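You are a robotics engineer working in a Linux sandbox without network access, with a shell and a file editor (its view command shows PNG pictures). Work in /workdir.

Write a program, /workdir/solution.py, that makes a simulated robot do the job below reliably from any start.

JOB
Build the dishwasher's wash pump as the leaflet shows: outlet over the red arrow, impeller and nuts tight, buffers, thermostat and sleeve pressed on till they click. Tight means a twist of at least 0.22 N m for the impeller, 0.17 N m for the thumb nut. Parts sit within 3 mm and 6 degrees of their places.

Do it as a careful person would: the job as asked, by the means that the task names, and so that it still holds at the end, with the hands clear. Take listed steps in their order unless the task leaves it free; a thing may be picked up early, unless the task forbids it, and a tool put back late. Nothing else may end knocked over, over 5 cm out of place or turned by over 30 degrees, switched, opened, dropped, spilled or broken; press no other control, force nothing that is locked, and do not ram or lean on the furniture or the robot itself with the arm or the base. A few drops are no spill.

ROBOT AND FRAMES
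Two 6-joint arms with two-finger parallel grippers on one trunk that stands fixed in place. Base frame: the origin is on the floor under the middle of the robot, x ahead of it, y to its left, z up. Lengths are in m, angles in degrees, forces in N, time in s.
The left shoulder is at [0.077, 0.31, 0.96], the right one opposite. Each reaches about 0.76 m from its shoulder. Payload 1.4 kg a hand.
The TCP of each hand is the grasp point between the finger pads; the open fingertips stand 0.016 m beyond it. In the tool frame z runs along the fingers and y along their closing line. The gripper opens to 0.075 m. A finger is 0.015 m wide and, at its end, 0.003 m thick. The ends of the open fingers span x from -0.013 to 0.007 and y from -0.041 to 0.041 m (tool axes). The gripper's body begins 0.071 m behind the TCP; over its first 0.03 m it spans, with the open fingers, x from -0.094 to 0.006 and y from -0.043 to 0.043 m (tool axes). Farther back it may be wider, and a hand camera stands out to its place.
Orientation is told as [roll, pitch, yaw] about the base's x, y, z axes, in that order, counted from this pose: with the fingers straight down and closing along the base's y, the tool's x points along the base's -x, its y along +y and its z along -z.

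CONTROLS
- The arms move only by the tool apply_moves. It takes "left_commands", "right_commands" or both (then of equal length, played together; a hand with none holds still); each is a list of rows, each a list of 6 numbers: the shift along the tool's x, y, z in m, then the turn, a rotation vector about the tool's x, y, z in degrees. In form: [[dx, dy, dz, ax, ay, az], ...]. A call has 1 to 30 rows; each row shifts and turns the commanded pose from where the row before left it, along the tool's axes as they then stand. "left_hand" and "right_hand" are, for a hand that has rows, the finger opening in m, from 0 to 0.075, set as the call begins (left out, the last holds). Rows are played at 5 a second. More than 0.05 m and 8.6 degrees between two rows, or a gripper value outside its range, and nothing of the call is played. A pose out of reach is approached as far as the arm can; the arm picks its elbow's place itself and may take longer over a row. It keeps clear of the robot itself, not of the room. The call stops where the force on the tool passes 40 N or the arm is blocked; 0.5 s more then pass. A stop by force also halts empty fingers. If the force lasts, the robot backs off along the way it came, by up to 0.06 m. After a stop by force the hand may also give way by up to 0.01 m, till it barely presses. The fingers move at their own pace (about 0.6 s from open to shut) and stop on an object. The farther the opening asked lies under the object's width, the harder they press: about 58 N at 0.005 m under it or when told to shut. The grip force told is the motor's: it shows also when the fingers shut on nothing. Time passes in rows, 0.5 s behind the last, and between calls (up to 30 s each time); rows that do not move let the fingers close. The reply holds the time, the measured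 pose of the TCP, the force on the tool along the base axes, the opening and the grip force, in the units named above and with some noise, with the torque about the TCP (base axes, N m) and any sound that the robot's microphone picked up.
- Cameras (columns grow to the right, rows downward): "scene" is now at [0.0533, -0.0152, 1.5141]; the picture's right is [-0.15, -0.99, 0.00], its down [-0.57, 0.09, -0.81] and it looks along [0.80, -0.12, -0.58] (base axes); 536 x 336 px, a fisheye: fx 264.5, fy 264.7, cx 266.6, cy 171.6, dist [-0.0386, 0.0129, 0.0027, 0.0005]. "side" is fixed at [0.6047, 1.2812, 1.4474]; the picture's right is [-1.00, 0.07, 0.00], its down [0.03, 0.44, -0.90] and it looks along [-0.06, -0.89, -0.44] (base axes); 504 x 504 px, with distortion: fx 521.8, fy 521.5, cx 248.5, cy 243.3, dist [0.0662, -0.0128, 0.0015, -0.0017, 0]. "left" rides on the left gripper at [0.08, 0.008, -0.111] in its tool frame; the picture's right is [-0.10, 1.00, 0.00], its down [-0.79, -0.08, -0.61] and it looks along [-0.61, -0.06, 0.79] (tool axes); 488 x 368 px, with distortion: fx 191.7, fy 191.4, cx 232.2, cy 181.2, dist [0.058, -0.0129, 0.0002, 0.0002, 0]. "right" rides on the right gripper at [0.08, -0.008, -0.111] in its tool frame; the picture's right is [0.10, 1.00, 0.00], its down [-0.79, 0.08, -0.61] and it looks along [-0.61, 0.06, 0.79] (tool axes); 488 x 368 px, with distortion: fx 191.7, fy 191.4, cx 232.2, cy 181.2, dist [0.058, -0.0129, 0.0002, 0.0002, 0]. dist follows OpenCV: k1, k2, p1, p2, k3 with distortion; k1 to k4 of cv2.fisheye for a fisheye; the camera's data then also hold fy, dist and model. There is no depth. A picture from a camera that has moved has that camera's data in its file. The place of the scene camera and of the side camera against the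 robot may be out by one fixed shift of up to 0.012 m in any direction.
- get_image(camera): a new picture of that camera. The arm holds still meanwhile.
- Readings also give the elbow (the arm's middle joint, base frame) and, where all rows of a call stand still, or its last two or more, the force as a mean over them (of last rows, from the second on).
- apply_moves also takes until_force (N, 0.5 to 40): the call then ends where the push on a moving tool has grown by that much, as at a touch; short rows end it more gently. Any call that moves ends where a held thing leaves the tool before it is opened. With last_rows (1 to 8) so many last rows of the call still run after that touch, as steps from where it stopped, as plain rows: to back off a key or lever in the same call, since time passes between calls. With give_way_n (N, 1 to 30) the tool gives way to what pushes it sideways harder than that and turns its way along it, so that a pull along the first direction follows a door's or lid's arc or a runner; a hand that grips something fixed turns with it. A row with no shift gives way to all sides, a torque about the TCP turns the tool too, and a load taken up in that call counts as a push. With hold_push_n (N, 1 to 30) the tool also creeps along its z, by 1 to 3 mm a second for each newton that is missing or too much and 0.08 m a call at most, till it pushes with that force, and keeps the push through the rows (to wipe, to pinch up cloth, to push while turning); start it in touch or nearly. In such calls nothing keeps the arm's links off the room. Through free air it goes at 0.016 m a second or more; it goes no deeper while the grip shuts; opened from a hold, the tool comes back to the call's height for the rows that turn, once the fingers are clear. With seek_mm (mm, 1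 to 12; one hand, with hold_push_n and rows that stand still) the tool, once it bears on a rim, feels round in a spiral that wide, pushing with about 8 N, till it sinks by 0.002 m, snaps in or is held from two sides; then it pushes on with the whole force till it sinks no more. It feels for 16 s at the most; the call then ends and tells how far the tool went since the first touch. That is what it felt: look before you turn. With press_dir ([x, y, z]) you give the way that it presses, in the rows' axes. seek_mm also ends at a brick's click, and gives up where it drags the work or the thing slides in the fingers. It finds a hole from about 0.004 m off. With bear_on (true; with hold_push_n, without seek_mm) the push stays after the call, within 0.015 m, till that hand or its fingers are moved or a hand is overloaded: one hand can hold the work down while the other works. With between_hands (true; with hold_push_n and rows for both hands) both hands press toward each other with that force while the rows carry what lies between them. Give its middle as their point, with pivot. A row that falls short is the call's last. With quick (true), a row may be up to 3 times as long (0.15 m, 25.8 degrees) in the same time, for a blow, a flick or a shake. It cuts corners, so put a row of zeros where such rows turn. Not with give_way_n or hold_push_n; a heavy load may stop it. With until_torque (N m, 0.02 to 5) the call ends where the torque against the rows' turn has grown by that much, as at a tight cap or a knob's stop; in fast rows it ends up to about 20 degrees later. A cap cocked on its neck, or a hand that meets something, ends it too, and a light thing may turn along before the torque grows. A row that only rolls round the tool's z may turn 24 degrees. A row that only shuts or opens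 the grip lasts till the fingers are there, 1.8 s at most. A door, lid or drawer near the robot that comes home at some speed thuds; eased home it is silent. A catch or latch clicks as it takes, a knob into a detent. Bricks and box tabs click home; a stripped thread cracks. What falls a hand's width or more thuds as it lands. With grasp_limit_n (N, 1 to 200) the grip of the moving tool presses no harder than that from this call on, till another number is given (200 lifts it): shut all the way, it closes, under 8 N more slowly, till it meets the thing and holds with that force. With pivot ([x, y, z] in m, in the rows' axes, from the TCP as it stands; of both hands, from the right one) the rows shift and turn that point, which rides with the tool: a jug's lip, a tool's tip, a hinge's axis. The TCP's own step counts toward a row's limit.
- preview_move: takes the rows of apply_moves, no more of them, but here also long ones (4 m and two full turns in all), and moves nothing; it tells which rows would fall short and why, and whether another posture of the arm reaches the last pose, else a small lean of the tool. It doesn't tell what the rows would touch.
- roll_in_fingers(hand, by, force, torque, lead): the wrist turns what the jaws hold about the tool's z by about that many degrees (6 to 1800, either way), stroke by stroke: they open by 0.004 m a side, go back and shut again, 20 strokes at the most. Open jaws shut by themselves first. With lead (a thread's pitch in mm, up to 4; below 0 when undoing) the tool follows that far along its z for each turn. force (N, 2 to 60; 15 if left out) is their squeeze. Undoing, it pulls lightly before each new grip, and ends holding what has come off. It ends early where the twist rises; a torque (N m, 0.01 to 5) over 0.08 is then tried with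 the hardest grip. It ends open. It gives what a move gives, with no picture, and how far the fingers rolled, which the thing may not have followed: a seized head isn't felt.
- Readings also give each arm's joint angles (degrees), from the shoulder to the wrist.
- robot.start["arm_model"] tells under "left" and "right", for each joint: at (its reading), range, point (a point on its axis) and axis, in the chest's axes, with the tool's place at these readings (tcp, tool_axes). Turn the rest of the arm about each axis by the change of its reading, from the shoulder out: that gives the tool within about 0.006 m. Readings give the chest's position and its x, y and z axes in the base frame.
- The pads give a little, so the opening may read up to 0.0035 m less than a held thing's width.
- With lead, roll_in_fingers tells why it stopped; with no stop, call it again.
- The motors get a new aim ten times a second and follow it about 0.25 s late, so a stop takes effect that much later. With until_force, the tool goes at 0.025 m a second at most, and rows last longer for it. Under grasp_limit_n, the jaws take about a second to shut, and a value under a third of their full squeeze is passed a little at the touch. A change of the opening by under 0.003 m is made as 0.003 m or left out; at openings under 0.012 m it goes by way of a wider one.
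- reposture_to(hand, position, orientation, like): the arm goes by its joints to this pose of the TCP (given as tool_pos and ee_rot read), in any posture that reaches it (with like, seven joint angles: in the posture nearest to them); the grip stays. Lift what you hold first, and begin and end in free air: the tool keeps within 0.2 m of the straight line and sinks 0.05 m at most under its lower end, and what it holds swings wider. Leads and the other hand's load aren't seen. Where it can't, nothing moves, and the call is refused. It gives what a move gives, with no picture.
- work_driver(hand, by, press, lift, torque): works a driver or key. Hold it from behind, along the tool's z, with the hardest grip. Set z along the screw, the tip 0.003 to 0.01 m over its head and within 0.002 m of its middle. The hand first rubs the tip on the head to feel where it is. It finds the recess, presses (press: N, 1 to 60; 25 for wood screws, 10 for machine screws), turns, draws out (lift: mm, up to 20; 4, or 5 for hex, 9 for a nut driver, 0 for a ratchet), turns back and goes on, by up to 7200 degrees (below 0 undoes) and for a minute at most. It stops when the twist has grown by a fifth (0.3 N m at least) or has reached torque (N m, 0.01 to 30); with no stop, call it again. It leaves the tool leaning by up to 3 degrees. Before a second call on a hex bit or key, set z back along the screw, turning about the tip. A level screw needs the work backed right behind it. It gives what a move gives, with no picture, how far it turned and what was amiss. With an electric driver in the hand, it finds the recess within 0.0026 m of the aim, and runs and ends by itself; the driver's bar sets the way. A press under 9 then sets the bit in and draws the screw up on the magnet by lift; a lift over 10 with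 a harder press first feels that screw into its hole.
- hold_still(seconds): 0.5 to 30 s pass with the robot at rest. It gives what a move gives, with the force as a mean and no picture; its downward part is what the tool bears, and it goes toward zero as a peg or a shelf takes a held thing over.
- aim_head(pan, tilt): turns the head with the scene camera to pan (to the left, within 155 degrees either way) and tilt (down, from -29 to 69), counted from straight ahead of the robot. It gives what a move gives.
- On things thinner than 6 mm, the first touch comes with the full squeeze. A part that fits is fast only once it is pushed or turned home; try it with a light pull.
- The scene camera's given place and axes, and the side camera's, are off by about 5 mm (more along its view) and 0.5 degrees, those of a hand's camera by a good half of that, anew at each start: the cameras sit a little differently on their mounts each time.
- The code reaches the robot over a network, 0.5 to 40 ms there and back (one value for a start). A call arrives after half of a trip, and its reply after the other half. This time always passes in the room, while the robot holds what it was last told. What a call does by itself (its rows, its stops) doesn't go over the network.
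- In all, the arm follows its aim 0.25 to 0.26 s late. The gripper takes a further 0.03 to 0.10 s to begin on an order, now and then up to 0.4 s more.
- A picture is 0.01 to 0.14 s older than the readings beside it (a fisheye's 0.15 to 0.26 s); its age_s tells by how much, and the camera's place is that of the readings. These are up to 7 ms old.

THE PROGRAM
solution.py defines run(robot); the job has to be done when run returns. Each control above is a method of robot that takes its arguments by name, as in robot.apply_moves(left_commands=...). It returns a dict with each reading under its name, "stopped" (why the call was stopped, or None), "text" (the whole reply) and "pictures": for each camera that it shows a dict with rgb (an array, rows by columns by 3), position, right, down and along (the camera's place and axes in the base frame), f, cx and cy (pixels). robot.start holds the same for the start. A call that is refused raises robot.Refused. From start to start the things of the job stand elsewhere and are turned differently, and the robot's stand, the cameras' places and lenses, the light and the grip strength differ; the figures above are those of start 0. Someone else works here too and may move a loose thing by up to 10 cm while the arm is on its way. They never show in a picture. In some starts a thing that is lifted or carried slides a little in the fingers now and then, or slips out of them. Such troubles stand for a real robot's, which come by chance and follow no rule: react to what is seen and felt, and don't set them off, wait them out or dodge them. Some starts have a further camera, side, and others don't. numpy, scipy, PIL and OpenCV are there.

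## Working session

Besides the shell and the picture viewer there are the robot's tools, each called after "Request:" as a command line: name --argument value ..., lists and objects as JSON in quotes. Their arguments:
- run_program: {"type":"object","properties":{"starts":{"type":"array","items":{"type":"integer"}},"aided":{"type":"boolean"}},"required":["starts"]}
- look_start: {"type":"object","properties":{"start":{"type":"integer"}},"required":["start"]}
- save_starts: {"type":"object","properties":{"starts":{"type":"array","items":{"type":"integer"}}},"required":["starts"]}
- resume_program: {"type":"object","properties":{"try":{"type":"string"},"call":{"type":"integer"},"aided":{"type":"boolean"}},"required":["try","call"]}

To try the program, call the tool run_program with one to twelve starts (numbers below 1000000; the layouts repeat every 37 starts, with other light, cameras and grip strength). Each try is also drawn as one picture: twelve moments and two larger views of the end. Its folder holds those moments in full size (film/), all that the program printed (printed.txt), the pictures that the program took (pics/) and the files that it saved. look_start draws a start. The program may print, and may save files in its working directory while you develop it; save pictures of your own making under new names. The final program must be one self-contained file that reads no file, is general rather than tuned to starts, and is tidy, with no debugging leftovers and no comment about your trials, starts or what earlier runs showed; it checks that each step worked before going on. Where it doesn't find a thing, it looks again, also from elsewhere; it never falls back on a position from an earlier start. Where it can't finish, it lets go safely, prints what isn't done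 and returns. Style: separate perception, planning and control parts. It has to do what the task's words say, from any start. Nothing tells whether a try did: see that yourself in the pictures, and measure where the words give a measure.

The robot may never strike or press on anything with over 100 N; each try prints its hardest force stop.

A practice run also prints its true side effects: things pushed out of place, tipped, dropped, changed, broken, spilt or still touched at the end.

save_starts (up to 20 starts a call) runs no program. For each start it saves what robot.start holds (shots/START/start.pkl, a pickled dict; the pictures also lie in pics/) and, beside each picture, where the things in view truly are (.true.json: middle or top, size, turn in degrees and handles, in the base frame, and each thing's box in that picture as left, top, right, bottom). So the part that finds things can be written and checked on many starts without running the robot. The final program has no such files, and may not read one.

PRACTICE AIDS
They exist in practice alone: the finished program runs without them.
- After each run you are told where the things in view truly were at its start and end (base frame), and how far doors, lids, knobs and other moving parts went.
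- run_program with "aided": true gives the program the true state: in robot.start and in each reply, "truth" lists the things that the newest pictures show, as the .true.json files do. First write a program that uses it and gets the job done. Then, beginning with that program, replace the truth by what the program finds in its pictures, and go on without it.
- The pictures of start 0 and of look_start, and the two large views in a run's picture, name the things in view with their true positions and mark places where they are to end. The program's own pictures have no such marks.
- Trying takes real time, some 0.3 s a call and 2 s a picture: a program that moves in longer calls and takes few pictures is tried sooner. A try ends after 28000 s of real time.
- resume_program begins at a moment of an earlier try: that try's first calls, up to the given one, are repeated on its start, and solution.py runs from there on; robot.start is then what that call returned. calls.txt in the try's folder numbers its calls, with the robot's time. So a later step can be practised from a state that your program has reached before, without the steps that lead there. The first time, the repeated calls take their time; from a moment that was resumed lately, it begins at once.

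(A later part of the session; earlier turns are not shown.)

```bash
cd /workdir; cat src/e_find.py
```

```text
def find_bench(world, view, cell=6.):
    """Places the bench, and the trays on it, by the two green patches that the head sees."""
    xs, ys = np.arange(0, 1000, cell), np.arange(-900, 900, cell)
    grid = np.stack(np.meshgrid(xs, ys, TABLE_HEIGHT + TRAY_FLOOR, indexing='ij'), -1)[:, :, 0]
    pixels = view.project(transform(inverse(world.pose(view.camera)), grid))
    red, green, blue = np.moveaxis(view.read(view.rgb, pixels), -1, 0)
    greenness = (green - np.maximum(red, blue)) / (green + 10)
    greenness = np.clip((greenness - .02) / .07, 0, 1) * view.contains(pixels)
    patch = np.stack(np.meshgrid(np.arange(-45, 46), np.arange(-85, 86), 0, indexing='ij'), -1)
    best, found = .2, None
    for turn in np.arange(-20, 21, 2) * DEG:
        points = patch[:, :, 0] @ rotation(Z * turn) * cell
        trays = sum(np.all(abs(points - middle)[..., :2] < TRAY_HALF, axis=-1)
                    for middle in TRAYS.values())
        score = cv2.filter2D(greenness.astype(np.float32), -1, (trays * 2. - 1) / trays.sum(),
                             borderType=cv2.BORDER_CONSTANT)
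        i, j = np.unravel_index(score.argmax(), score.shape)
        if score[i, j] > best:
            best, found = score[i, j], pose((xs[i], ys[j], TABLE_HEIGHT), rotation(Z * turn))
    if found is not None:
        world.put(world.bench, None, found, spread(12, 0, 0, 1.5))
        for tray in world.trays:
            world.put(tray, world.bench, pose(TRAYS[tray.name]), spread(4, .05, .02, .5))
        Fitter(world, view).fit(world.trays)
    return found is not None


class Finder(Fitter):
    """Finds things in one picture, and judges whether they are where they are believed to be."""

    RANGE = 480.

    def pixels_of(self, points):
        return self.view.project(transform(inverse(self.world.pose(self.view.camera)), points))

    def colour_match(self, thing):
        """How well the picture has the thing's colours where they should show."""
        world, view, matches = self.world, self.view, []
        there, eye = world.pose(thing), world.place(view.camera)
        for patch in paint_of(thing.name, there):
            points = transform(there, ring(patch.radius, patch.height))
            pixels = self.pixels_of(points)
            shown = view.contains(pixels) & ~self.hidden(points, eye, thing)
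            if is_lying(there):
                shown[np.argsort(norm(points - eye))[4:]] = False
            if shown.sum() > 2:
                matches.append(view.read(view.likeness(patch), pixels[shown][None]).mean())
        return np.mean(matches) if matches else 1.

    def share_in_view(self, thing):
        world = self.world
        cloud = thing.shape.cloud[::len(thing.shape.cloud) // 60 + 1]
        points, eye = transform(world.pose(thing), cloud), world.place(self.view.camera)
        seen = transform(inverse(world.pose(self.view.camera)), points)
        return np.mean(self.view.contains(self.view.project(seen)) & (seen[:, 2] > .45 * norm(seen))
                       & (norm(seen) < self.RANGE) & ~self.hidden(points, eye, thing))

    def merit(self, thing):
        """Fits a thing with all that rides on it; how believable the result is, from 0 to 1."""
        quality = self.fit(self.world.family(thing)).get(thing, 0)
        return quality * (.4 + .6 * self.colour_match(thing))

    def best_fit(self, thing, guesses, deviation):
        """Tries poses in the room for a thing; the best merit with its pose. Changes nothing."""
        world, before, results = self.world, self.world.snapshot(), [(0, None)]
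        for guess in guesses:
            world.lay(thing, guess, deviation)
            merit = self.merit(thing) * min(1, self.share_in_view(thing) + .35)
            results.append((merit, world.pose(thing)))
            world.restore(before)
        return max(results, key=lambda result: result[0])

    def vacant(self, places, radius, fallen):
        """At which places could a part of this radius lie, among the things that have been found?
        Only one that has fallen gets into a ring or onto the motor's base."""
        world = self.world
        if fallen:
            points = np.concatenate([transform(world.pose(thing), thing.shape.cloud) for thing in world.found()
                                     if thing not in world.trays and not isinstance(thing.parent, Hand)])
            points = points[points[:, 2] > world.support_height(points) + 1]
            return cKDTree(points[:, :2]).query(places[:, :2])[0] > 4
        result = world.motor_margin(places) < 0
        for other in world.parts:
            if other.parent is world.bench:
                apart = norm((places - transform(world.pose(other), other.shape.middle))[:, :2])
                result &= apart > .8 * (min(radius, 46) + min(other.shape.radius, 46))
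        return result

    def free_spots(self, fallen, cell=2.5):
        """Vacant places on the bench and the trays that are in the picture and near enough."""
        world = self.world
        grid = np.stack(np.meshgrid(np.arange(TABLE_FRONT, LEAFLET_FOOT, cell),
                                    np.arange(-TABLE_SIDE, TABLE_SIDE, cell), 0), -1).reshape(-1, 3)
        spots = transform(world.pose(world.bench), grid)
        seen = transform(inverse(world.pose(self.view.camera)), spots)
        spots = spots[(norm(seen) < self.RANGE) & (seen[:, 2] > .45 * norm(seen))]
        spots = spots[self.view.contains(self.pixels_of(spots))]
        spots = spots[self.vacant(spots, 0, fallen)]
        spots[:, 2] = world.support_height(spots)
        return spots

    def likely_spots(self, name, rest, spots, count):
        """The spots where a part's colour and the edge of its rim show best."""
        view, patch = self.view, paint_of(name, rest)[0]
        likeness = cv2.dilate(view.likeness(patch), np.ones((2, 2), np.uint8))
        if is_lying(rest):
            points = spots[:, None] + transform(rest, Z * patch.height) + ring(2.5, .7 * patch.radius)
        else:
            points = spots[:, None] + transform(rest, ring(patch.radius, patch.height))
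        colour = np.zeros(0)
        for batch in np.array_split(points, len(points) // 30000 + 1):
            colour = np.r_[colour, view.read(likeness, self.pixels_of(batch)).mean(axis=1)]
        chosen = np.argsort(-colour)[:20000]
        chosen = chosen[colour[chosen] > .35]
        spots, score = spots[chosen], colour[chosen]
        if len(spots) and not is_lying(rest):
            faces = [(t.bottom if is_tipped(rest) else t.top, t) for t in SHAPES[name].tubes]
            level, tube = min(faces, key=lambda face: abs(face[0] - patch.height)
                              + 9 * (not face[1].inner <= patch.radius <= face[1].outer))
            rim = self.pixels_of(spots[:, None] + transform(rest, ring(tube.outer, level, 24)))
            along = np.roll(rim, 1, axis=1) - np.roll(rim, -1, axis=1)
            score = score * view.edge_score(rim, along[..., ::-1] * (1, -1), 1) / 24
        best = []
        while len(best) < count and len(spots) and score.max() > .17:
            best.append(spots[score.argmax()])
            apart = norm(spots - best[-1]) > 12
            spots, score = spots[apart], score[apart]
        return best

    def likely_turns(self, thing, poses):
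        """Of poses that differ by a turn, the few that agree best with the picture."""
        world, before, scores = self.world, self.world.snapshot(), []
        for guess in poses if len(poses) > 2 else ():
            world.lay(thing, guess, np.zeros(6))
            lines = self.linearise(self.sample([thing]), world.state)
            scores.append(self.colour_match(thing) * sum(
                self.view.edge_score(pixels[None], normals, 2)[0] / len(pixels)
                for pixels, normals, *_ in lines))
        world.restore(before)
        return [poses[k] for k in np.argsort(scores)[-2 - len(poses) // 8:]] or poses

    def on_rim(self, thing, place):
        """Could a part at this place be lying partly on a tray's rim?"""
        return abs(self.world.tray_margin(place) - 1.5) < thing.shape.radius + 1.5

    def candidates(self, thing, spots):
        count = 2 + 2 * PARTS.count(thing.name) + 3 * thing.fallen
        for poses in resting_ways(thing.name, thing.fallen):
            for spot in self.likely_spots(thing.name, poses[0], spots, count):
                guesses = self.likely_turns(thing, [pose(spot) @ rest for rest in poses])
                deviation = spread(3, .3, .3, 8 * (len(poses) > 1))
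                merit, there = self.best_fit(thing, guesses, deviation)
                if thing.shape.radius < 25 and self.on_rim(thing, spot):
                    tilted, other = self.best_fit(thing, [raised(g, 3) for g in guesses],
                                                  deviation + spread(1, 3, 15, 0))
                    if tilted > merit + .05:
                        merit, there, deviation = tilted - .05, other, deviation + spread(1, 3, 10, 0)
                if merit > SEEN:
                    yield merit, thing.name, there, deviation

    def find(self, things):
        """Looks for these lost parts; each place goes to the kind that explains it best."""
        world, things = self.world, sorted(things, key=lambda thing: not thing.fallen)
        kinds = {thing.name: thing for thing in reversed(things)}
        spots = {fallen: self.free_spots(fallen) for fallen in {thing.fallen for thing in things}}
        found = [candidate for thing in kinds.values() if len(spots[thing.fallen])
                 for candidate in self.candidates(thing, spots[thing.fallen])]
        for merit, name, there, deviation in sorted(found, key=lambda c: -c[0]):
            thing = next((t for t in things if t.name == name and t.parent is None), None)
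            if thing and self.vacant(transform(there, [thing.shape.middle]), thing.shape.radius, thing.fallen)[0]:
                before = world.snapshot()
                world.lay(thing, there, deviation)
                if self.merit(thing) * min(1, self.share_in_view(thing) + .35) < SEEN:
                    world.restore(before)
                else:
                    thing.votes = 0.
                    self.check_turn(thing)

    def outlet_score(self, housing):
        """How well the edges of the socket and the outlet show, which tell the lugs apart."""
        for samples in self.sample([housing]):
            pixels, normals, *_ = self.linearise([samples], self.world.state)[0]
            points, along = samples.points, transform(inverse(OUTLET), samples.points)
            telling = (((norm(points[:, :2] - SOCKET) < 8) & (points[:, 2] > 47))
                       | ((norm(along[:, :2]) < 14) & (along[:, 2] > 47)))
            return np.sum(self.view.nearest_edges(pixels, normals, 1.2)[1][telling] - .3) / 20
        return 0.

    def check_turn(self, thing, closely=True):
        """Weighs the turns in which a thing has nearly the same outline, and takes the likeliest."""
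        world, local, before = self.world, thing.local, self.world.snapshot()
        if thing.name == 'housing':
            turns, score = [turned(Z * k * 120 * DEG) for k in range(3)], self.outlet_score
        elif thing.name == 'thermostat' and is_lying(local) and closely:
            body = pose(Z * PAINT[thing.name][0].height)
            turns, score = [pose(), body @ turned(local[2, :3] * np.pi) @ inverse(body)], self.merit
        else:
            return
        scores = []
        for turn in turns:
            thing.local, world.known = local @ turn, {}
            world.loosen(thing, spread(1, 0, 0, 3))
            scores.append(score(thing))
            world.restore(before)
        nearness = min(200 / norm(world.relative(thing, self.view.camera)[:3, 3]), 1.3) ** 2
        votes = .85 * thing.votes + nearness * (np.array(scores) - np.mean(scores))
        if closely or votes.argmax(): note('turns', thing.name, np.array(scores), votes)
        thing.votes, thing.local = np.roll(votes, -votes.argmax()), local @ turns[votes.argmax()]
        world.known = {}

    def find_motor(self):
        """Looks for the motor all over the mat."""
        world = self.world
        guesses = [world.pose(world.bench) @ pose((x, y, 0))
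                   for x in range(-150, 91, 30) for y in range(-90, 91, 30)]
        self.RANGE = np.inf
        merit, there = self.best_fit(world.motor, guesses, spread(12, .05, .02, 5))
        note('motor', merit)
        if merit > SEEN:
            world.lay(world.motor, there, spread(5, .05, .02, 2))
            self.fit(world.family(world.motor))
        return merit > SEEN

    def find_on_seat(self, thing, seat):
        """Looks for a lost part along the way down its seat. True if it is there."""
        world, deviation = self.world, spread(1, 2.5, 2, 1)
        guesses = [raised(world.pose(seat.base) @ seat.local, height) for height in np.arange(0, seat.gate, 5)]
        merit, there = self.best_fit(thing, guesses, deviation)
        note('on seat', thing.name, merit)
        if merit > SEEN:
            world.put(thing, seat.base, inverse(world.pose(seat.base)) @ there, deviation)
        return merit > SEEN

    def ways_to_lie(self, thing, present, deviation):
        """One pose for each way in which a fallen part may lie at its present place."""
        middle = transform(present, thing.shape.middle)
        if abs(rest_tilt(thing.name, tilt_of(present)) - tilt_of(present)) > 10 * DEG:
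            yield present
        for poses in resting_ways(thing.name, fallen=True):
            guesses = self.likely_turns(thing, [self.world.set_over(thing, rest, middle) for rest in poses])
            there = self.best_fit(thing, guesses, deviation)[1]
            if there is not None:
                yield there
                if is_lying(there):
                    centre = pose(transform(there, thing.shape.middle))
                    yield centre @ turned(Z * np.pi) @ inverse(centre) @ there

    def weigh_rests(self, thing, rivals):
        """Takes the likeliest way in which a fallen part lies, by this picture and by earlier ones.
        The rivals, which are handed on from one picture to the next, are summed merits with poses."""
        world, deviation = self.world, spread(3, .4, 1, 6)
        present, thing.parent, world.known = world.pose(thing), None, {}
        self.update()
        rivals = rivals or [(0, there) for there in self.ways_to_lie(thing, present, deviation)] or [(0, present)]
        fits = [self.best_fit(thing, [there], deviation) for _, there in rivals]
        rivals = sorted(((score + merit, there if fitted is None else fitted)
                         for (score, there), (merit, fitted) in zip(rivals, fits)), key=lambda rival: -rival[0])
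        note('rests', thing.name, [(round(score, 2), round(tilt_of(there) / DEG), round(bearing(there[:, 2]) / DEG)) for score, there in rivals])
        world.lay(thing, rivals[0][1], deviation)
        self.merit(thing)
        return rivals

    def refit(self, thing, merit):
        """Lets a thing that may have been nudged or have slipped settle anew, if that fits better."""
        world, before = self.world, self.world.snapshot()
        if thing.parent is world.bench:
            world.loosen(thing, spread(7, .2, .1, 3 if thing.shape.radius > 40 else 12))
        elif isinstance(thing.parent, Hand):
            sight = thing.local[:3, 3] - world.cameras[thing.parent.side].local[:3, 3]
            depth = 5 * (thing.parent is not self.view.camera.parent)
            world.loosen(thing, SLIDE * 4, 5 * DEG, depth * sight / norm(sight))
        else:
            world.loosen(thing, spread(1.5, 3, 4, 1))
        better = self.merit(thing)
        if better > max(merit + .08, SEEN):
            note('refit', thing.name, merit, better, difference(thing.local, dict((t, l) for t, _, l in before[2])[thing]) / np.repeat([1, DEG], 3))
            return better
        world.restore(before)
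        return merit

    def update(self, wanted=()):
        """Fits all things in view and looks for the parts that are not where they were.
        Returns the merit of each thing that shows well enough to be judged."""
        world, camera = self.world, self.view.camera
        hand = camera.parent
        if isinstance(hand, Hand) and hand.opening > FULL_OPENING - .5:
            self.fit([hand.fingers])
        shown = [sample.thing for sample in self.sample(world.found())]
        doubts = {thing: world.doubt(thing, camera) for thing in shown}
        resting = [thing for thing in shown if not isinstance(thing.parent, Hand)]
        surest = min((doubts[thing] for thing in resting), default=0)
        anchors = [thing for thing in resting if doubts[thing] < 1.5 * surest + .7]
        quality = self.fit(anchors)
        for thing in sorted(set(shown) - set(anchors), key=doubts.get):
            quality.update(self.fit([thing]))
        merits = {}
        for thing in quality:
            if self.share_in_view(thing) > (.3 if thing in wanted else .7):
                merits[thing] = quality[thing] * (.4 + .6 * self.colour_match(thing))
                if thing in wanted or merits[thing] < SEEN and thing.parent is world.bench:
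                    merits[thing] = self.refit(thing, merits[thing])
                if thing.parent is world.bench or thing in wanted and not isinstance(thing.parent, Hand):
                    self.check_turn(thing, thing in wanted)
        for thing in world.parts:
            if thing.parent is world.bench and thing in merits:
                thing.misses = thing.misses + 1 if merits[thing] < GONE else 0
                if thing.misses > (thing not in wanted):
                    note('lost', thing.name, merits[thing])
                    thing.parent, thing.misses = None, 0
                    self.find([thing])
                    thing.fallen |= thing.parent is None
        return merits
```

```bash
cd /workdir; cat src/f_plan.py
```

```text
# =============================================================================================
# Planning: grips, viewpoints and routes that the arms can reach without touching anything
# =============================================================================================

PINCH = np.array([2., 0, 16.5])  # the point between the fingertips that is set on a part's axis
TOE = np.array([5.5, 0, 16.5])  # the fingertips' lowest corner when the hand leans forward
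# How a part is held: its width, the fingertips' height on it, the squeeze (N), the room that
# each finger leaves on the way down, how far to the side of the part's axis the fingers close,
# and, for rubber that has to stay round, how little they close into it.
Hold = namedtuple('Hold', 'width tip squeeze room aside nip', defaults=(6., 0., 0.))
HOLDS = {
    'motor': Hold(7.7, 62, 50), 'buffer': Hold(22, 7, 40), 'capacitor': Hold(28, 34, 30),
    'slinger': Hold(15, 3.3, 10, 3.5, nip=2.2), 'seal plate': Hold(29.6, 5.3, 45),
    'seal seat': Hold(20.6, 7, 35), 'spring seal': Hold(23, 4, 40), 'impeller': Hold(52, 4, 34),
    'gasket': Hold(4.5, -.8, 20, aside=43), 'heater tube': Hold(72, 17, 30),
    'guide ring': Hold(72, 5, 20), 'housing': Hold(29, 55, 50), 'nut': Hold(24, 5, 60),
    'sleeve': Hold(5.5, 31, 20, 5, aside=16.2), 'thermostat': Hold(14, 19, 55),
    'clamp ring': Hold(44, 2.5, 8),
}
# How a tipped part is held; its `tip` is the place on its axis that the pads are set on.
TIPPED_HOLDS = {
    'buffer': Hold(22.6, 10, 30), 'capacitor': Hold(28, 28, 30), 'slinger': Hold(24, 1.5, 10, 4, nip=3),
    'seal seat': Hold(20.6, 6, 30), 'spring seal': Hold(23, 9, 35), 'impeller': Hold(52, 8.5, 34),
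    'nut': Hold(24, 9.5, 40), 'sleeve': Hold(37.8, 20, 10, nip=6),
}
PAD = np.array([-.5, 0, 13.])  # the point of the pads about which a tipped part is righted
RIGHTING_LEANS = np.array([-34, -27, -18, 0, 20, 30, 38, 45]) * DEG
LEANS = np.array([15, 8, 22, 29, 36, 42]) * DEG
HEADINGS = np.arange(0, 360, 15) * DEG
LEAST_GAP, LEAST_MARGIN, TRAVEL_GAP, ARM_GAP = 2., 4., 14., 15.
HOVER = 45.  # height from which a hand comes straight down on its work
ROW_SHIFT, ROW_TURN = 46., 8.2 * DEG
NO_POINTS = np.empty((0, 3))

# Where a part is to go: its pose on a base; the heights over that pose at which it is threaded
# onto or into something, and at which it is clear of everything; how far the hand must be free
# to turn it; the height at which it is let go because the fingers find no room below; and how
# hard it is pushed (N).
Seat = namedtuple('Seat', 'base local gate clear twist drop push', defaults=(0., 0., 0., 0., 0.))
Plan = namedtuple('Plan', 'score side grip seat')


def hold_for(name, there):
    return TIPPED_HOLDS[name] if name in TIPPED_HOLDS and is_tipped(there) else HOLDS[name]


def opening_for(hold, room=6.):
    return min(hold.width + 2 * min(room, hold.room), FULL_OPENING)


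def hover_for(name):
    return max(HOVER, SHAPES[name].height + 15 - HOLDS[name].tip)


def grip_on(name, heading, lean, aside=0.):
    """A tool pose in the frame of an upright part."""
    tips = pose(Z * (HOLDS[name].tip + 4.5 * abs(np.sin(lean))), hand_axes(heading, lean))
    return tips @ pose(Y * aside - PINCH)


def grips_on(name, there):
    """Tool poses in the frame of a part that rests at this pose. Grips under one key differ
    only by a turn that leaves the part looking the same."""
    hold, folds = HOLDS[name], SHAPES[name].folds
    if is_lying(there):
        middle = pose(transform(there, Z * hold.tip) - 5.2 * Z)
        for way, lean in itertools.product((1, -1), range(-30, 45, 10)):
            tips = middle @ pose(axes=hand_axes(bearing(way * there[:3, 2]), lean * DEG))
            yield (way, lean), inverse(there) @ raised(tips, 5 * abs(np.sin(lean * DEG))) @ pose(-PINCH)
        return
    for heading, lean, aside in itertools.product(HEADINGS, LEANS, {hold.aside, -hold.aside}):
        kind = round(heading / DEG) % (360 // folds) if folds else 0
        yield (kind, lean, aside), grip_on(name, heading, lean, aside)


def righting_grips(name, there):
    """Tool poses in the frame of a tipped part whose fingers close across its axis, at their
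    lowest and a little higher. Grips under one key differ only by a turn about the axis."""
    middle = transform(there, Z * TIPPED_HOLDS[name].tip)
    headings = [bearing(way * there[:3, 2]) for way in (1, -1)] if is_lying(there) else HEADINGS
    for heading, lean, higher in itertools.product(headings, RIGHTING_LEANS, (0, 2.5)):
        tool = pose(middle + Z * higher, hand_axes(heading, lean)) @ pose(-PAD)
        yield (heading * is_lying(there), lean, higher), inverse(there) @ tool


def releases(name, grip, opening, tilts):
    """The ways to let go of a held part so that it comes to rest at one of these tilts, the
    gentlest first: how rough each is, and the part's pose then over a spot at the origin."""
    corners = np.concatenate([transform(inverse(shift), hull.corners) for hull, shift in gripper_pieces(opening)])
    ways, shape = [], SHAPES[name]
    for lean in np.arange(-57, 67, 3) * DEG:
        tool = pose(axes=hand_axes(0, lean))
        there = tool @ inverse(grip)
        rests = {rest_tilt(name, tilt_of(there) + leeway) for leeway in (-10 * DEG, 10 * DEG)}
        if len(rests) == 1 and min(rests) in tilts:
            foot = transform(there, shape.cloud)[:, 2].min()
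            floor = min(foot, np.min(transform(tool, corners)[:, 2] - np.where(corners[:, 2] > 5, .5, 5)))
            shift = transform(there, shape.middle) * (1, 1, 0) + Z * floor
            ways.append((abs(tilt_of(there) - min(rests)) / (5 * DEG) + (foot - floor) / 3, pose(-shift) @ there))
    return sorted(ways, key=lambda way: way[0])


def stations(length):
    """Shares of a way that is `length` rows long, with short steps at both ends."""
    result, left = [], length
    for stride in itertools.chain((.12, .45), itertools.repeat(.9)):
        if result and left < .03:
            break
        result.insert(0, left)
        left -= stride
    return np.array([result[0] / 3] * bool(result[0] > .45) + result) / length


def rows_between(a, b):
    gap = difference(b, a)
    return max(norm(gap[:3]) / ROW_SHIFT, norm(gap[3:]) / ROW_TURN, 1e-6)


def arm_balls(side, q, opening):
    """Balls (x, y, z, radius) that enclose an arm."""
    tool, places, _ = chain(side, q)
    links = np.r_[np.linspace(places[1], places[2], 5), np.linspace(places[2], places[3], 7),
                  places[4:5]]
    hand = np.array([(-44, 0, -120, 42), (88, 0, -117, 30), (40, 0, -120, 24)] + [
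        (x, way * y, z, r) for way in (1, -1) for x, y, z, r in (
            (-18, 30, -68, 34), (-68, 30, -64, 36), (-18, opening / 2 + 4, -28, 26),
            (-3, opening / 2, 4, 14))])
    radii = np.repeat([44., 52., 44.], [5, 7, 1])
    return np.r_[np.c_[links, radii], np.c_[transform(tool, hand[:, :3]), hand[:, 3]]]


def gap_between(balls, others):
    return np.min(norm(balls[:, None, :3] - others[:, :3]) - balls[:, 3:] - others[:, 3])


def body_gap(side, q):
    """How far a forearm and its hand stay clear of the robot's trunk and deck."""
    balls = arm_balls(side, q, 50)[8:]
    nearest = np.clip(balls[:, :3], DECK.corners.min(axis=0), DECK.corners.max(axis=0))
    return min(gap_between(balls, TRUNK) + 8, np.min(norm(balls[:, :3] - nearest) - balls[:, 3]) - 2)


def pushing_aim(side, q, push):
    """The aim of an arm that pushes down with so many newtons; it, too, must be a free pose."""
    return q + lead_for(side, q, -Z * push, PINCH)


class Obstacles:
    """The things on the bench as a cloud of points, with the table and the leaflet."""

    def __init__(self, world, ignore=(), floor=0.):
        self.world, self.floor = world, floor  # floor: a layer over the table that is kept out of
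        self.points = np.concatenate([NO_POINTS] + [
            transform(world.pose(thing), thing.shape.cloud) for thing in world.found()
            if thing not in ignore and not isinstance(thing.parent, Hand)])

    def gap(self, tool, pieces, load=NO_POINTS, fingertips=0.):
        """The least distance to anything from hulls and a load's points that ride with the tool.
        The fingertips may come nearer to the table by the given length."""
        world, load = self.world, transform(tool, load)
        corners = np.concatenate([transform(tool @ inverse(shift), hull.corners)
                                  for hull, shift in pieces] + [load])
        above = corners[:, 2] - world.support_height(corners) - self.floor
        above[norm(transform(inverse(tool), corners)[:, ::2] - PINCH[::2]) < 12] += fingertips
        x, y, z = transform(inverse(world.pose(world.bench)), corners).T
        leaflet = np.max([LEAFLET_FOOT + .15 * z - x, abs(y) - LEAFLET_SIDE, z - LEAFLET_TOP], axis=0)
        near = self.points[np.all((self.points > corners.min(axis=0) - 30)
                                  & (self.points < corners.max(axis=0) + 30), axis=1)]
        gap = min(above.min(), leaflet.min(), 30, cloud_gap(near, tool, pieces))
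        if len(load) and len(near):
            gap = min(gap, cKDTree(near).query(load, distance_upper_bound=30)[0].min() - 2)
        return gap


def cloud_gap(points, tool, pieces):
    local = transform(inverse(tool), points)
    return min(hull.distance(transform(shift, local)).min(initial=99) for hull, shift in pieces)


class Planner:
    """Chooses how to do each move; it moves nothing."""

    def __init__(self, world):
        self.world, self.arm_gap = world, ARM_GAP

    def body(self, side):
        """The hulls of a hand as it is now, and the points of what it holds."""
        hand = self.world.hands[side]
        load = [transform(thing.local, thing.shape.cloud[::3])
                for thing in self.world.things if thing.parent is hand]
        return gripper_pieces(hand.opening), np.concatenate([NO_POINTS] + load)

    def margin(self, side, tools):
        """How far the poses lie within the arm's reach and clear of the robot's body."""
        least = np.inf
        for tool in tools:
            q, margin = self.world.joints_for(side, tool)
            least = min(least, margin)
            if least < LEAST_MARGIN:
                break
            least = min(least, body_gap(side, q))
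        return least

    def tool_score(self, side, tool, opening, obstacles, rise, push=0.):
        """How good a pose is to work and push in and to rise from; None if it can't be taken."""
        margin = self.margin(side, [tool, raised(tool, rise)])
        if push and margin >= LEAST_MARGIN:
            margin = min(margin, body_gap(side, pushing_aim(side, self.world.joints_for(side, tool)[0], push)) + 4)
        if margin < LEAST_MARGIN:
            return None
        pieces = gripper_pieces(opening)
        room = min(obstacles.gap(raised(tool, 2.5), pieces, fingertips=8),
                   obstacles.gap(raised(tool, 20), pieces))
        if room < LEAST_GAP:
            return None
        return 3 * np.log(min(room, 10)) + 1.5 * np.log(min(margin, 25))

    def strain(self, side, tool):
        """How far an arm is from its middle posture, and from the lean and the short reach at
        which it is stiffest."""
        return (.8 * abs(self.world.joints_for(side, tool)[0][4:]).sum() + 5 * abs(tilt_of(-tool) - LEANS[0])
                + (norm((tool[:3, 3] - shoulder(side))[:2]) / 330) ** 2)

    def picking(self, side, name, grip, there, obstacles):
        """How good a grip is for taking up a part that rests at this pose; None if it won't do."""
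        tool, opening = there @ grip, opening_for(hold_for(name, there))
        score, pieces = self.tool_score(side, tool, opening, obstacles, hover_for(name)), gripper_pieces(opening)
        points = transform(there, SHAPES[name].cloud)
        if score is None or min(cloud_gap(points, raised(tool, z), pieces)
                                for z in (0, 8, 16)) < (2 if name == 'motor' else -1.5):
            return None
        return score - self.strain(side, tool)

    def picks(self, name, there, grips, obstacles):
        """For each hand the best of each kind of grip, as plans without a seat."""
        best = {}
        for (kind, grip), side in itertools.product(grips, SIGN):
            score = self.picking(side, name, grip, there, obstacles)
            if score is not None and ((side, kind) not in best or score > best[side, kind].score):
                best[side, kind] = Plan(score, side, grip, None)
        return list(best.values())

    def placing(self, side, name, grip, seat, obstacles):
        """The best of a seat's equivalent turns for a part held with this grip, and its score."""
        folds, best = SHAPES[name].folds, (None, None)
        if tilt_of(seat.local) > .1 or name == 'motor':
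            turns = [0]
        elif folds and seat.base is not self.world.bench:
            turns = np.arange(folds) * 2 * np.pi / folds
        else:
            turns = HEADINGS
        above, rise = self.world.pose(seat.base), seat.clear + 20 - seat.drop
        for turn in turns:
            local = seat.local @ turned(Z * turn)
            scores = []
            for twist in np.linspace(0, seat.twist, 1 + int(abs(seat.twist) / .5)):
                tool = raised(above @ local @ turned(Z * twist), seat.drop) @ grip
                scores.append(self.tool_score(side, tool, opening_for(HOLDS[name], 4), obstacles, rise, seat.push))
                if scores[-1] is None:
                    break
            if scores[-1] is not None:
                score = min(scores) - self.strain(side, above @ local @ grip)
                if best[0] is None or score > best[0]:
                    best = score, seat._replace(local=local)
        return best

    def transfer(self, thing, there, seat):
        """The best way for one hand to bring a part from this pose to a seat, or None."""
        obstacles, plans = Obstacles(self.world, self.world.family(thing)), []
        for pick in self.picks(thing.name, there, grips_on(thing.name, there), obstacles):
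            score, chosen = self.placing(pick.side, thing.name, pick.grip, seat, obstacles)
            if chosen:
                plans.append(pick._replace(score=pick.score + score, seat=chosen))
        return max(plans, key=lambda plan: plan.score, default=None)

    def touch(self, thing, spots, opening, push):
        """The best way to set the fingertips on a thing, or None. Each spot is a point in the
        thing's frame, a heading of the hand in the room and a bonus."""
        there, plans = self.world.pose(thing), []
        obstacles = Obstacles(self.world, [thing] + [thing.parent] * (thing.parent is not self.world.motor))
        for side, (spot, heading, bonus), lean in itertools.product(SIGN, spots, LEANS):
            tool = pose(transform(there, spot), hand_axes(heading, lean)) @ pose(-TOE)
            score = self.tool_score(side, tool, opening, obstacles, HOVER, push)
            if score is not None:
                plans.append(Plan(score + bonus - 2 * self.strain(side, tool), side, inverse(there) @ tool, None))
        return max(plans, key=lambda plan: plan.score, default=None)

    def twist_range(self, side, thing, tool_at):
        """The angles between which a hand can turn a part on its seat, with a half turn at most."""
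        obstacles, ends = Obstacles(self.world, [thing]), [0., 0.]
        for _, (k, step) in itertools.product(range(17), enumerate((-10 * DEG, 10 * DEG))):
            if ends[1] - ends[0] < 175 * DEG and self.tool_score(
                    side, tool_at(ends[k] + step, 0), opening_for(HOLDS[thing.name], 5), obstacles, 8) is not None:
                ends[k] += step
        return ends

    def free_places(self, thing, towards):
        """Clear, level places on the bench for a part, those nearest to a point first."""
        world = self.world
        grid = np.stack(np.meshgrid(np.arange(TABLE_FRONT, LEAFLET_FOOT, 10.),
                                    np.arange(-450, 451, 10.), 0), -1).reshape(-1, 3)
        grid = grid[grid[:, 0] > TABLE_FRONT + thing.shape.radius + 12]
        spots, radius = transform(world.pose(world.bench), grid), max(thing.shape.radius, thing.shape.height / 2)
        spots[:, 2] = world.support_height(spots)
        others = Obstacles(world, [thing] + world.trays).points[:, :2]
        room = cKDTree(others).query(spots[:, :2])[0] - radius
        free = (room > 12) & (world.motor_margin(spots) < -radius - 12) & (abs(world.tray_margin(spots)) > radius + 14)
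        spots, cost = spots[free], (norm((spots - towards)[:, :2]) - 3 * np.minimum(room, 40))[free]
        while len(spots):
            best = spots[cost.argmin()]
            yield best
            apart = norm(spots - best) > 45
            spots, cost = spots[apart], cost[apart]

    def detour(self, thing, seat):
        """A move to a free place from which the part can go on to its seat, or None."""
        world, there = self.world, self.world.pose(thing)
        ways = resting_ways(thing.name)
        rests = ways[0][::3] if is_lying(there) else ways[-1][:1]
        for towards in ((330, 0, 0), (380, 260, 0), (380, -260, 0)):
            for spot in itertools.islice(self.free_places(thing, towards), 4):
                for rest in rests:
                    local = inverse(world.pose(world.bench)) @ pose(spot) @ rest
                    if is_lying(there):
                        spin = np.arctan2(there[2, 1], there[2, 0]) - np.arctan2(local[2, 1], local[2, 0])
                        local = local @ turned(-Z * spin)
                    plan = self.transfer(thing, there, Seat(world.bench, local))
                    if plan and self.transfer(thing, world.pose(world.bench) @ plan.seat.local, seat):
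                        return plan
        return None

    def setting_down(self, side, grip, opening, release, spots, obstacles):
        """The best seat on the bench for a part that is let go in this way, and its score. A part
        that stays on its side is best laid across the arm, where it is easy to take up again."""
        world, best = self.world, (None, None)
        for (rank, spot), heading in itertools.product(enumerate(spots), HEADINGS):
            there = pose(spot) @ turned(Z * heading) @ release
            score = self.tool_score(side, there @ grip, opening, obstacles, HOVER)
            if score is not None:
                along = abs(there[:3, 2] @ polar(1, bearing(spot - shoulder(side))))
                score -= self.strain(side, there @ grip) + .3 * rank + 4 * along * is_lying(there)
                if best[0] is None or score > best[0]:
                    best = score, Seat(world.bench, inverse(world.pose(world.bench)) @ there)
        return best

    def places_near_arm(self, side, thing, count):
        return list(itertools.islice(self.free_places(thing, (390, 270 * SIGN[side], 0)), count))

    def righting(self, thing):
        """The best way to set a tipped part down nearer to upright or, failing that, at a place
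        where that is easier; None if it can't be taken up at all."""
        there, obstacles = self.world.pose(thing), Obstacles(self.world, [thing])
        picks = self.picks(thing.name, there, righting_grips(thing.name, there), obstacles)
        spots = {side: self.places_near_arm(side, thing, 5) for side in SIGN}
        tilts, now = rest_tilts(thing.name), rest_tilt(thing.name, tilt_of(there))
        opening = opening_for(TIPPED_HOLDS[thing.name])
        for goals, roughest in ((tilts[tilts < now], 8 if is_lying(there) else 35), ([now], 8)):
            ways = [(pick.score / 2 - roughness, pick, release) for pick in picks
                    for roughness, release in releases(thing.name, pick.grip, opening, goals)[:3]
                    if roughness < roughest]
            for score, pick, release in sorted(ways, key=lambda way: -way[0])[:24]:
                seat = self.setting_down(pick.side, pick.grip, opening, release, spots[pick.side], obstacles)[1]
                if seat:
                    return pick._replace(score=score, seat=seat)
        return None

    def clearing(self, thing):
        """A loose part that lies close to this one, and a plan that moves it away; or None."""
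        world = self.world

        def gap(other):
            return norm((world.place(other) - world.place(thing))[:2]) - other.shape.radius - thing.shape.radius

        for other in sorted((part for part in world.parts if part is not thing and part.parent is world.bench
                             and not is_tipped(part.local) and gap(part) < 25), key=gap):
            for spot in itertools.islice(self.free_places(other, world.place(other)), 8):
                if norm(spot - world.place(thing)) > other.shape.radius + thing.shape.radius + 45:
                    seat = Seat(world.bench, inverse(world.pose(world.bench)) @ pose(spot))
                    plan = self.transfer(other, world.pose(other), seat)
                    if plan:
                        return other, plan
        return None

    def straight(self, side, start, goal, pace=1.):
        """Joint path along a straight line between two true tool poses."""
        solved = [self.world.joints_for(side, between(start, goal, share))
                  for share in stations(rows_between(start, goal) / pace)]
        if min(margin for _, margin in solved) < -6:
            raise Crowded('a pose is out of reach')
        return [q for q, _ in solved]

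    def swing(self, side, start, goal):
        """Joint path on which all joints turn in step."""
        tools = [forward(side, q) for q in np.linspace(start, goal, 7)]
        length = 6 * max(rows_between(a, b) for a, b in zip(tools, tools[1:]))
        return [start + share * (goal - start) for share in stations(length)]

    def arms_gap(self, side, q):
        other = self.world.hands[OTHER[side]]
        return gap_between(arm_balls(side, q, self.world.hands[side].opening),
                           arm_balls(other.side, other.q, other.opening))

    def keep_apart(self, paths):
        """Do the arms stay clear of each other when they follow their paths together?"""
        if len(paths) < 2:
            return True
        balls = [[arm_balls(side, q, FULL_OPENING) for q in path] for side, path in paths.items()]
        return all(gap_between(*(own[min(k, len(own) - 1)] for own in balls)) > self.arm_gap
                   for k in range(max(map(len, balls))))

    def above(self, side, tool, level):
        """The pose at a higher level over a tool pose, drawn in or out as the arm's reach asks."""
        inward = polar(1, bearing(shoulder(side) - tool[:3, 3]))
        lifted = raised(tool, max(level - tool[2, 3], 0))
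        for shift in (0, 10, -10, 20, -20, 35, -35, 50, -50) if level > tool[2, 3] + HOVER else (0,):
            if self.world.joints_for(side, pose(inward * shift) @ lifted)[1] > -4 * (not shift):
                return pose(inward * shift) @ lifted
        return None

    def route(self, side, goal):
        """Joint path up, across and down to a tool pose, as low as is safe; None if none is."""
        world, hand = self.world, self.world.hands[side]
        unseen = max((part.shape.height for part in world.parts if part.parent is None), default=0)
        start, body, obstacles = world.pose(hand), self.body(side), Obstacles(world, floor=unseen)
        apart = min(self.arm_gap, self.arms_gap(side, hand.q) - 1)
        off_body = min(0, body_gap(side, hand.q) - 1)
        roomiest, ends = (LEAST_GAP + 2, None), [start, goal]
        for level in min(start[2, 3], goal[2, 3]) + np.r_[0:301:25]:
            higher = [self.above(side, end, level) for end in (start, goal)]
            ends = [old if new is None else new for old, new in zip(ends, higher)]
            first, last = (world.joints_for(side, end)[0] for end in ends)
            across, room = np.linspace(first, last, int(2 * rows_between(*ends)) + 2), np.inf
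            for q in across[np.argsort(np.arange(len(across)) * .618 % 1)][::-1]:
                room = min(room, obstacles.gap(world.tool_at(side, q), *body))
                if room <= roomiest[0]:
                    break
            else:
                up = self.straight(side, start, ends[0]) if ends[0][2, 3] > start[2, 3] else []
                down = self.straight(side, ends[1], goal) if ends[1][2, 3] > goal[2, 3] else []
                path = up + self.swing(side, first, last) + down
                if all(self.arms_gap(side, q) > apart and body_gap(side, q) > off_body for q in path):
                    roomiest = room, path
                    if room > TRAVEL_GAP:
                        break
        return roomiest[1]

    def aimed(self, side, target, distance, heading, lean, ahead=14 * DEG, aside=0., roll=0.):
        """The tool pose in which the hand's camera has the target at the given angles from z."""
        axes = hand_axes(heading, lean) @ rotation(Z * roll)
        sight = axes @ rotation(X * aside) @ rotation(-Y * ahead) @ Z
        return pose(target - distance * sight - axes @ self.world.cameras[side].local[:3, 3], axes)

    def viewpoint(self, side, target, distance, turn=0., least_lean=0.):
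        """A pose from which a hand's camera looks at the target as steeply as it can."""
        obstacles, body = Obstacles(self.world), self.body(side)
        heading = .6 * bearing(target - shoulder(side)) + turn
        for farther, lean in itertools.product((0, 50, 100), np.arange(least_lean, 62 * DEG, 5 * DEG)):
            tool = self.aimed(side, target, distance + farther, heading, lean)
            if self.margin(side, [tool]) > 8 and obstacles.gap(tool, *body) > 25:
                return tool
        return None

    def lookout(self, side, thing, tools, elsewhere=False):
        """A pose from which one hand watches what the other holds, if asked not from where it is.
        `tools` are the poses that the other hand takes in its work, the most delicate one first."""
        world, worker = self.world, self.world.hands[OTHER[side]]
        joints = [world.joints_for(worker.side, tool)[0] for tool in tools]
        balls = np.concatenate([arm_balls(worker.side, q, worker.opening + 10) for q in joints])
        there = tools[0] @ inverse(world.pose(worker)) @ world.pose(thing)
        target = there[:3, 3]
        own_sight = target - transform(tools[0], world.cameras[worker.side].local[:3, 3])
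        radial, now = bearing(target - shoulder(side)), world.pose(world.hands[side])
        choices = [(now, 1.15)] + [
            (self.aimed(side, target, distance, radial + turn * DEG, lean * DEG, 8 * DEG,
                        aside * DEG, roll * DEG), 1.)
            for distance, turn, lean, (aside, roll) in itertools.product(
                (175, 210, 250, 310), range(-75, 76, 25), (25, 42, 58),
                ((0, 0), (30, 0), (-30, 0), (0, 60), (0, -60)))]
        ranked, sight_now = [], target - world.place(world.cameras[side])
        for tool, bonus in choices:
            q, margin = world.joints_for(side, tool)
            if margin > 6 and gap_between(arm_balls(side, q, FULL_OPENING), np.r_[balls, TRUNK[:1]]) > self.arm_gap + 8:
                sight = target - transform(tool, world.cameras[side].local[:3, 3])
                if not elsewhere or sine_between(sight, sight_now) > .35:
                    ranked.append((bonus * sine_between(sight, own_sight) * 200 / norm(sight), tool))
        obstacles, pieces, best = Obstacles(world), gripper_pieces(FULL_OPENING), (.15, None)
        for score, tool in sorted(ranked, key=lambda r: -r[0]):
            if score > best[0] and self.margin(side, [tool]) > 6 and obstacles.gap(tool, pieces) > 20:
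                camera = tool @ world.cameras[side].local
                shown = self.share_shown(thing.shape, there, camera, [
                    (tools[0], gripper_pieces(worker.opening)), (tool, gripper_pieces(FULL_OPENING, False))])
                best = max(best, (score * shown, tool), key=lambda r: r[0])
        return best[1]

    def in_sight(self, side, thing):
        """Would a hand's camera show a thing well from where it is?"""
        world = self.world
        camera = world.pose(world.cameras[side])
        grippers = [(world.pose(hand), gripper_pieces(hand.opening, hand.side != side))
                    for hand in world.hands.values()]
        return (norm(world.place(thing) - camera[:3, 3]) < 370
                and self.share_shown(thing.shape, world.pose(thing), camera, grippers) > .15)

    @staticmethod
    def share_shown(shape, there, camera, grippers):
        """How much of a part's edges a camera would see past the grippers."""
        eye = transform(inverse(there), camera[:3, 3])
        points = shape.edges(eye, .02)[0]
        points = transform(there, points[~shape.hides(points, eye)])
        seen = transform(inverse(camera), points)
        shown = np.all(abs(seen[:, :2]) < seen[:, 2:] * (1.05, .82), axis=1)
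        for tool, pieces in grippers:
            for hull, shift in pieces:
                local = shift @ inverse(tool)
                shown &= ~hull.hides(transform(local, points), transform(local, camera[:3, 3]), .8)
        return shown.mean()
```

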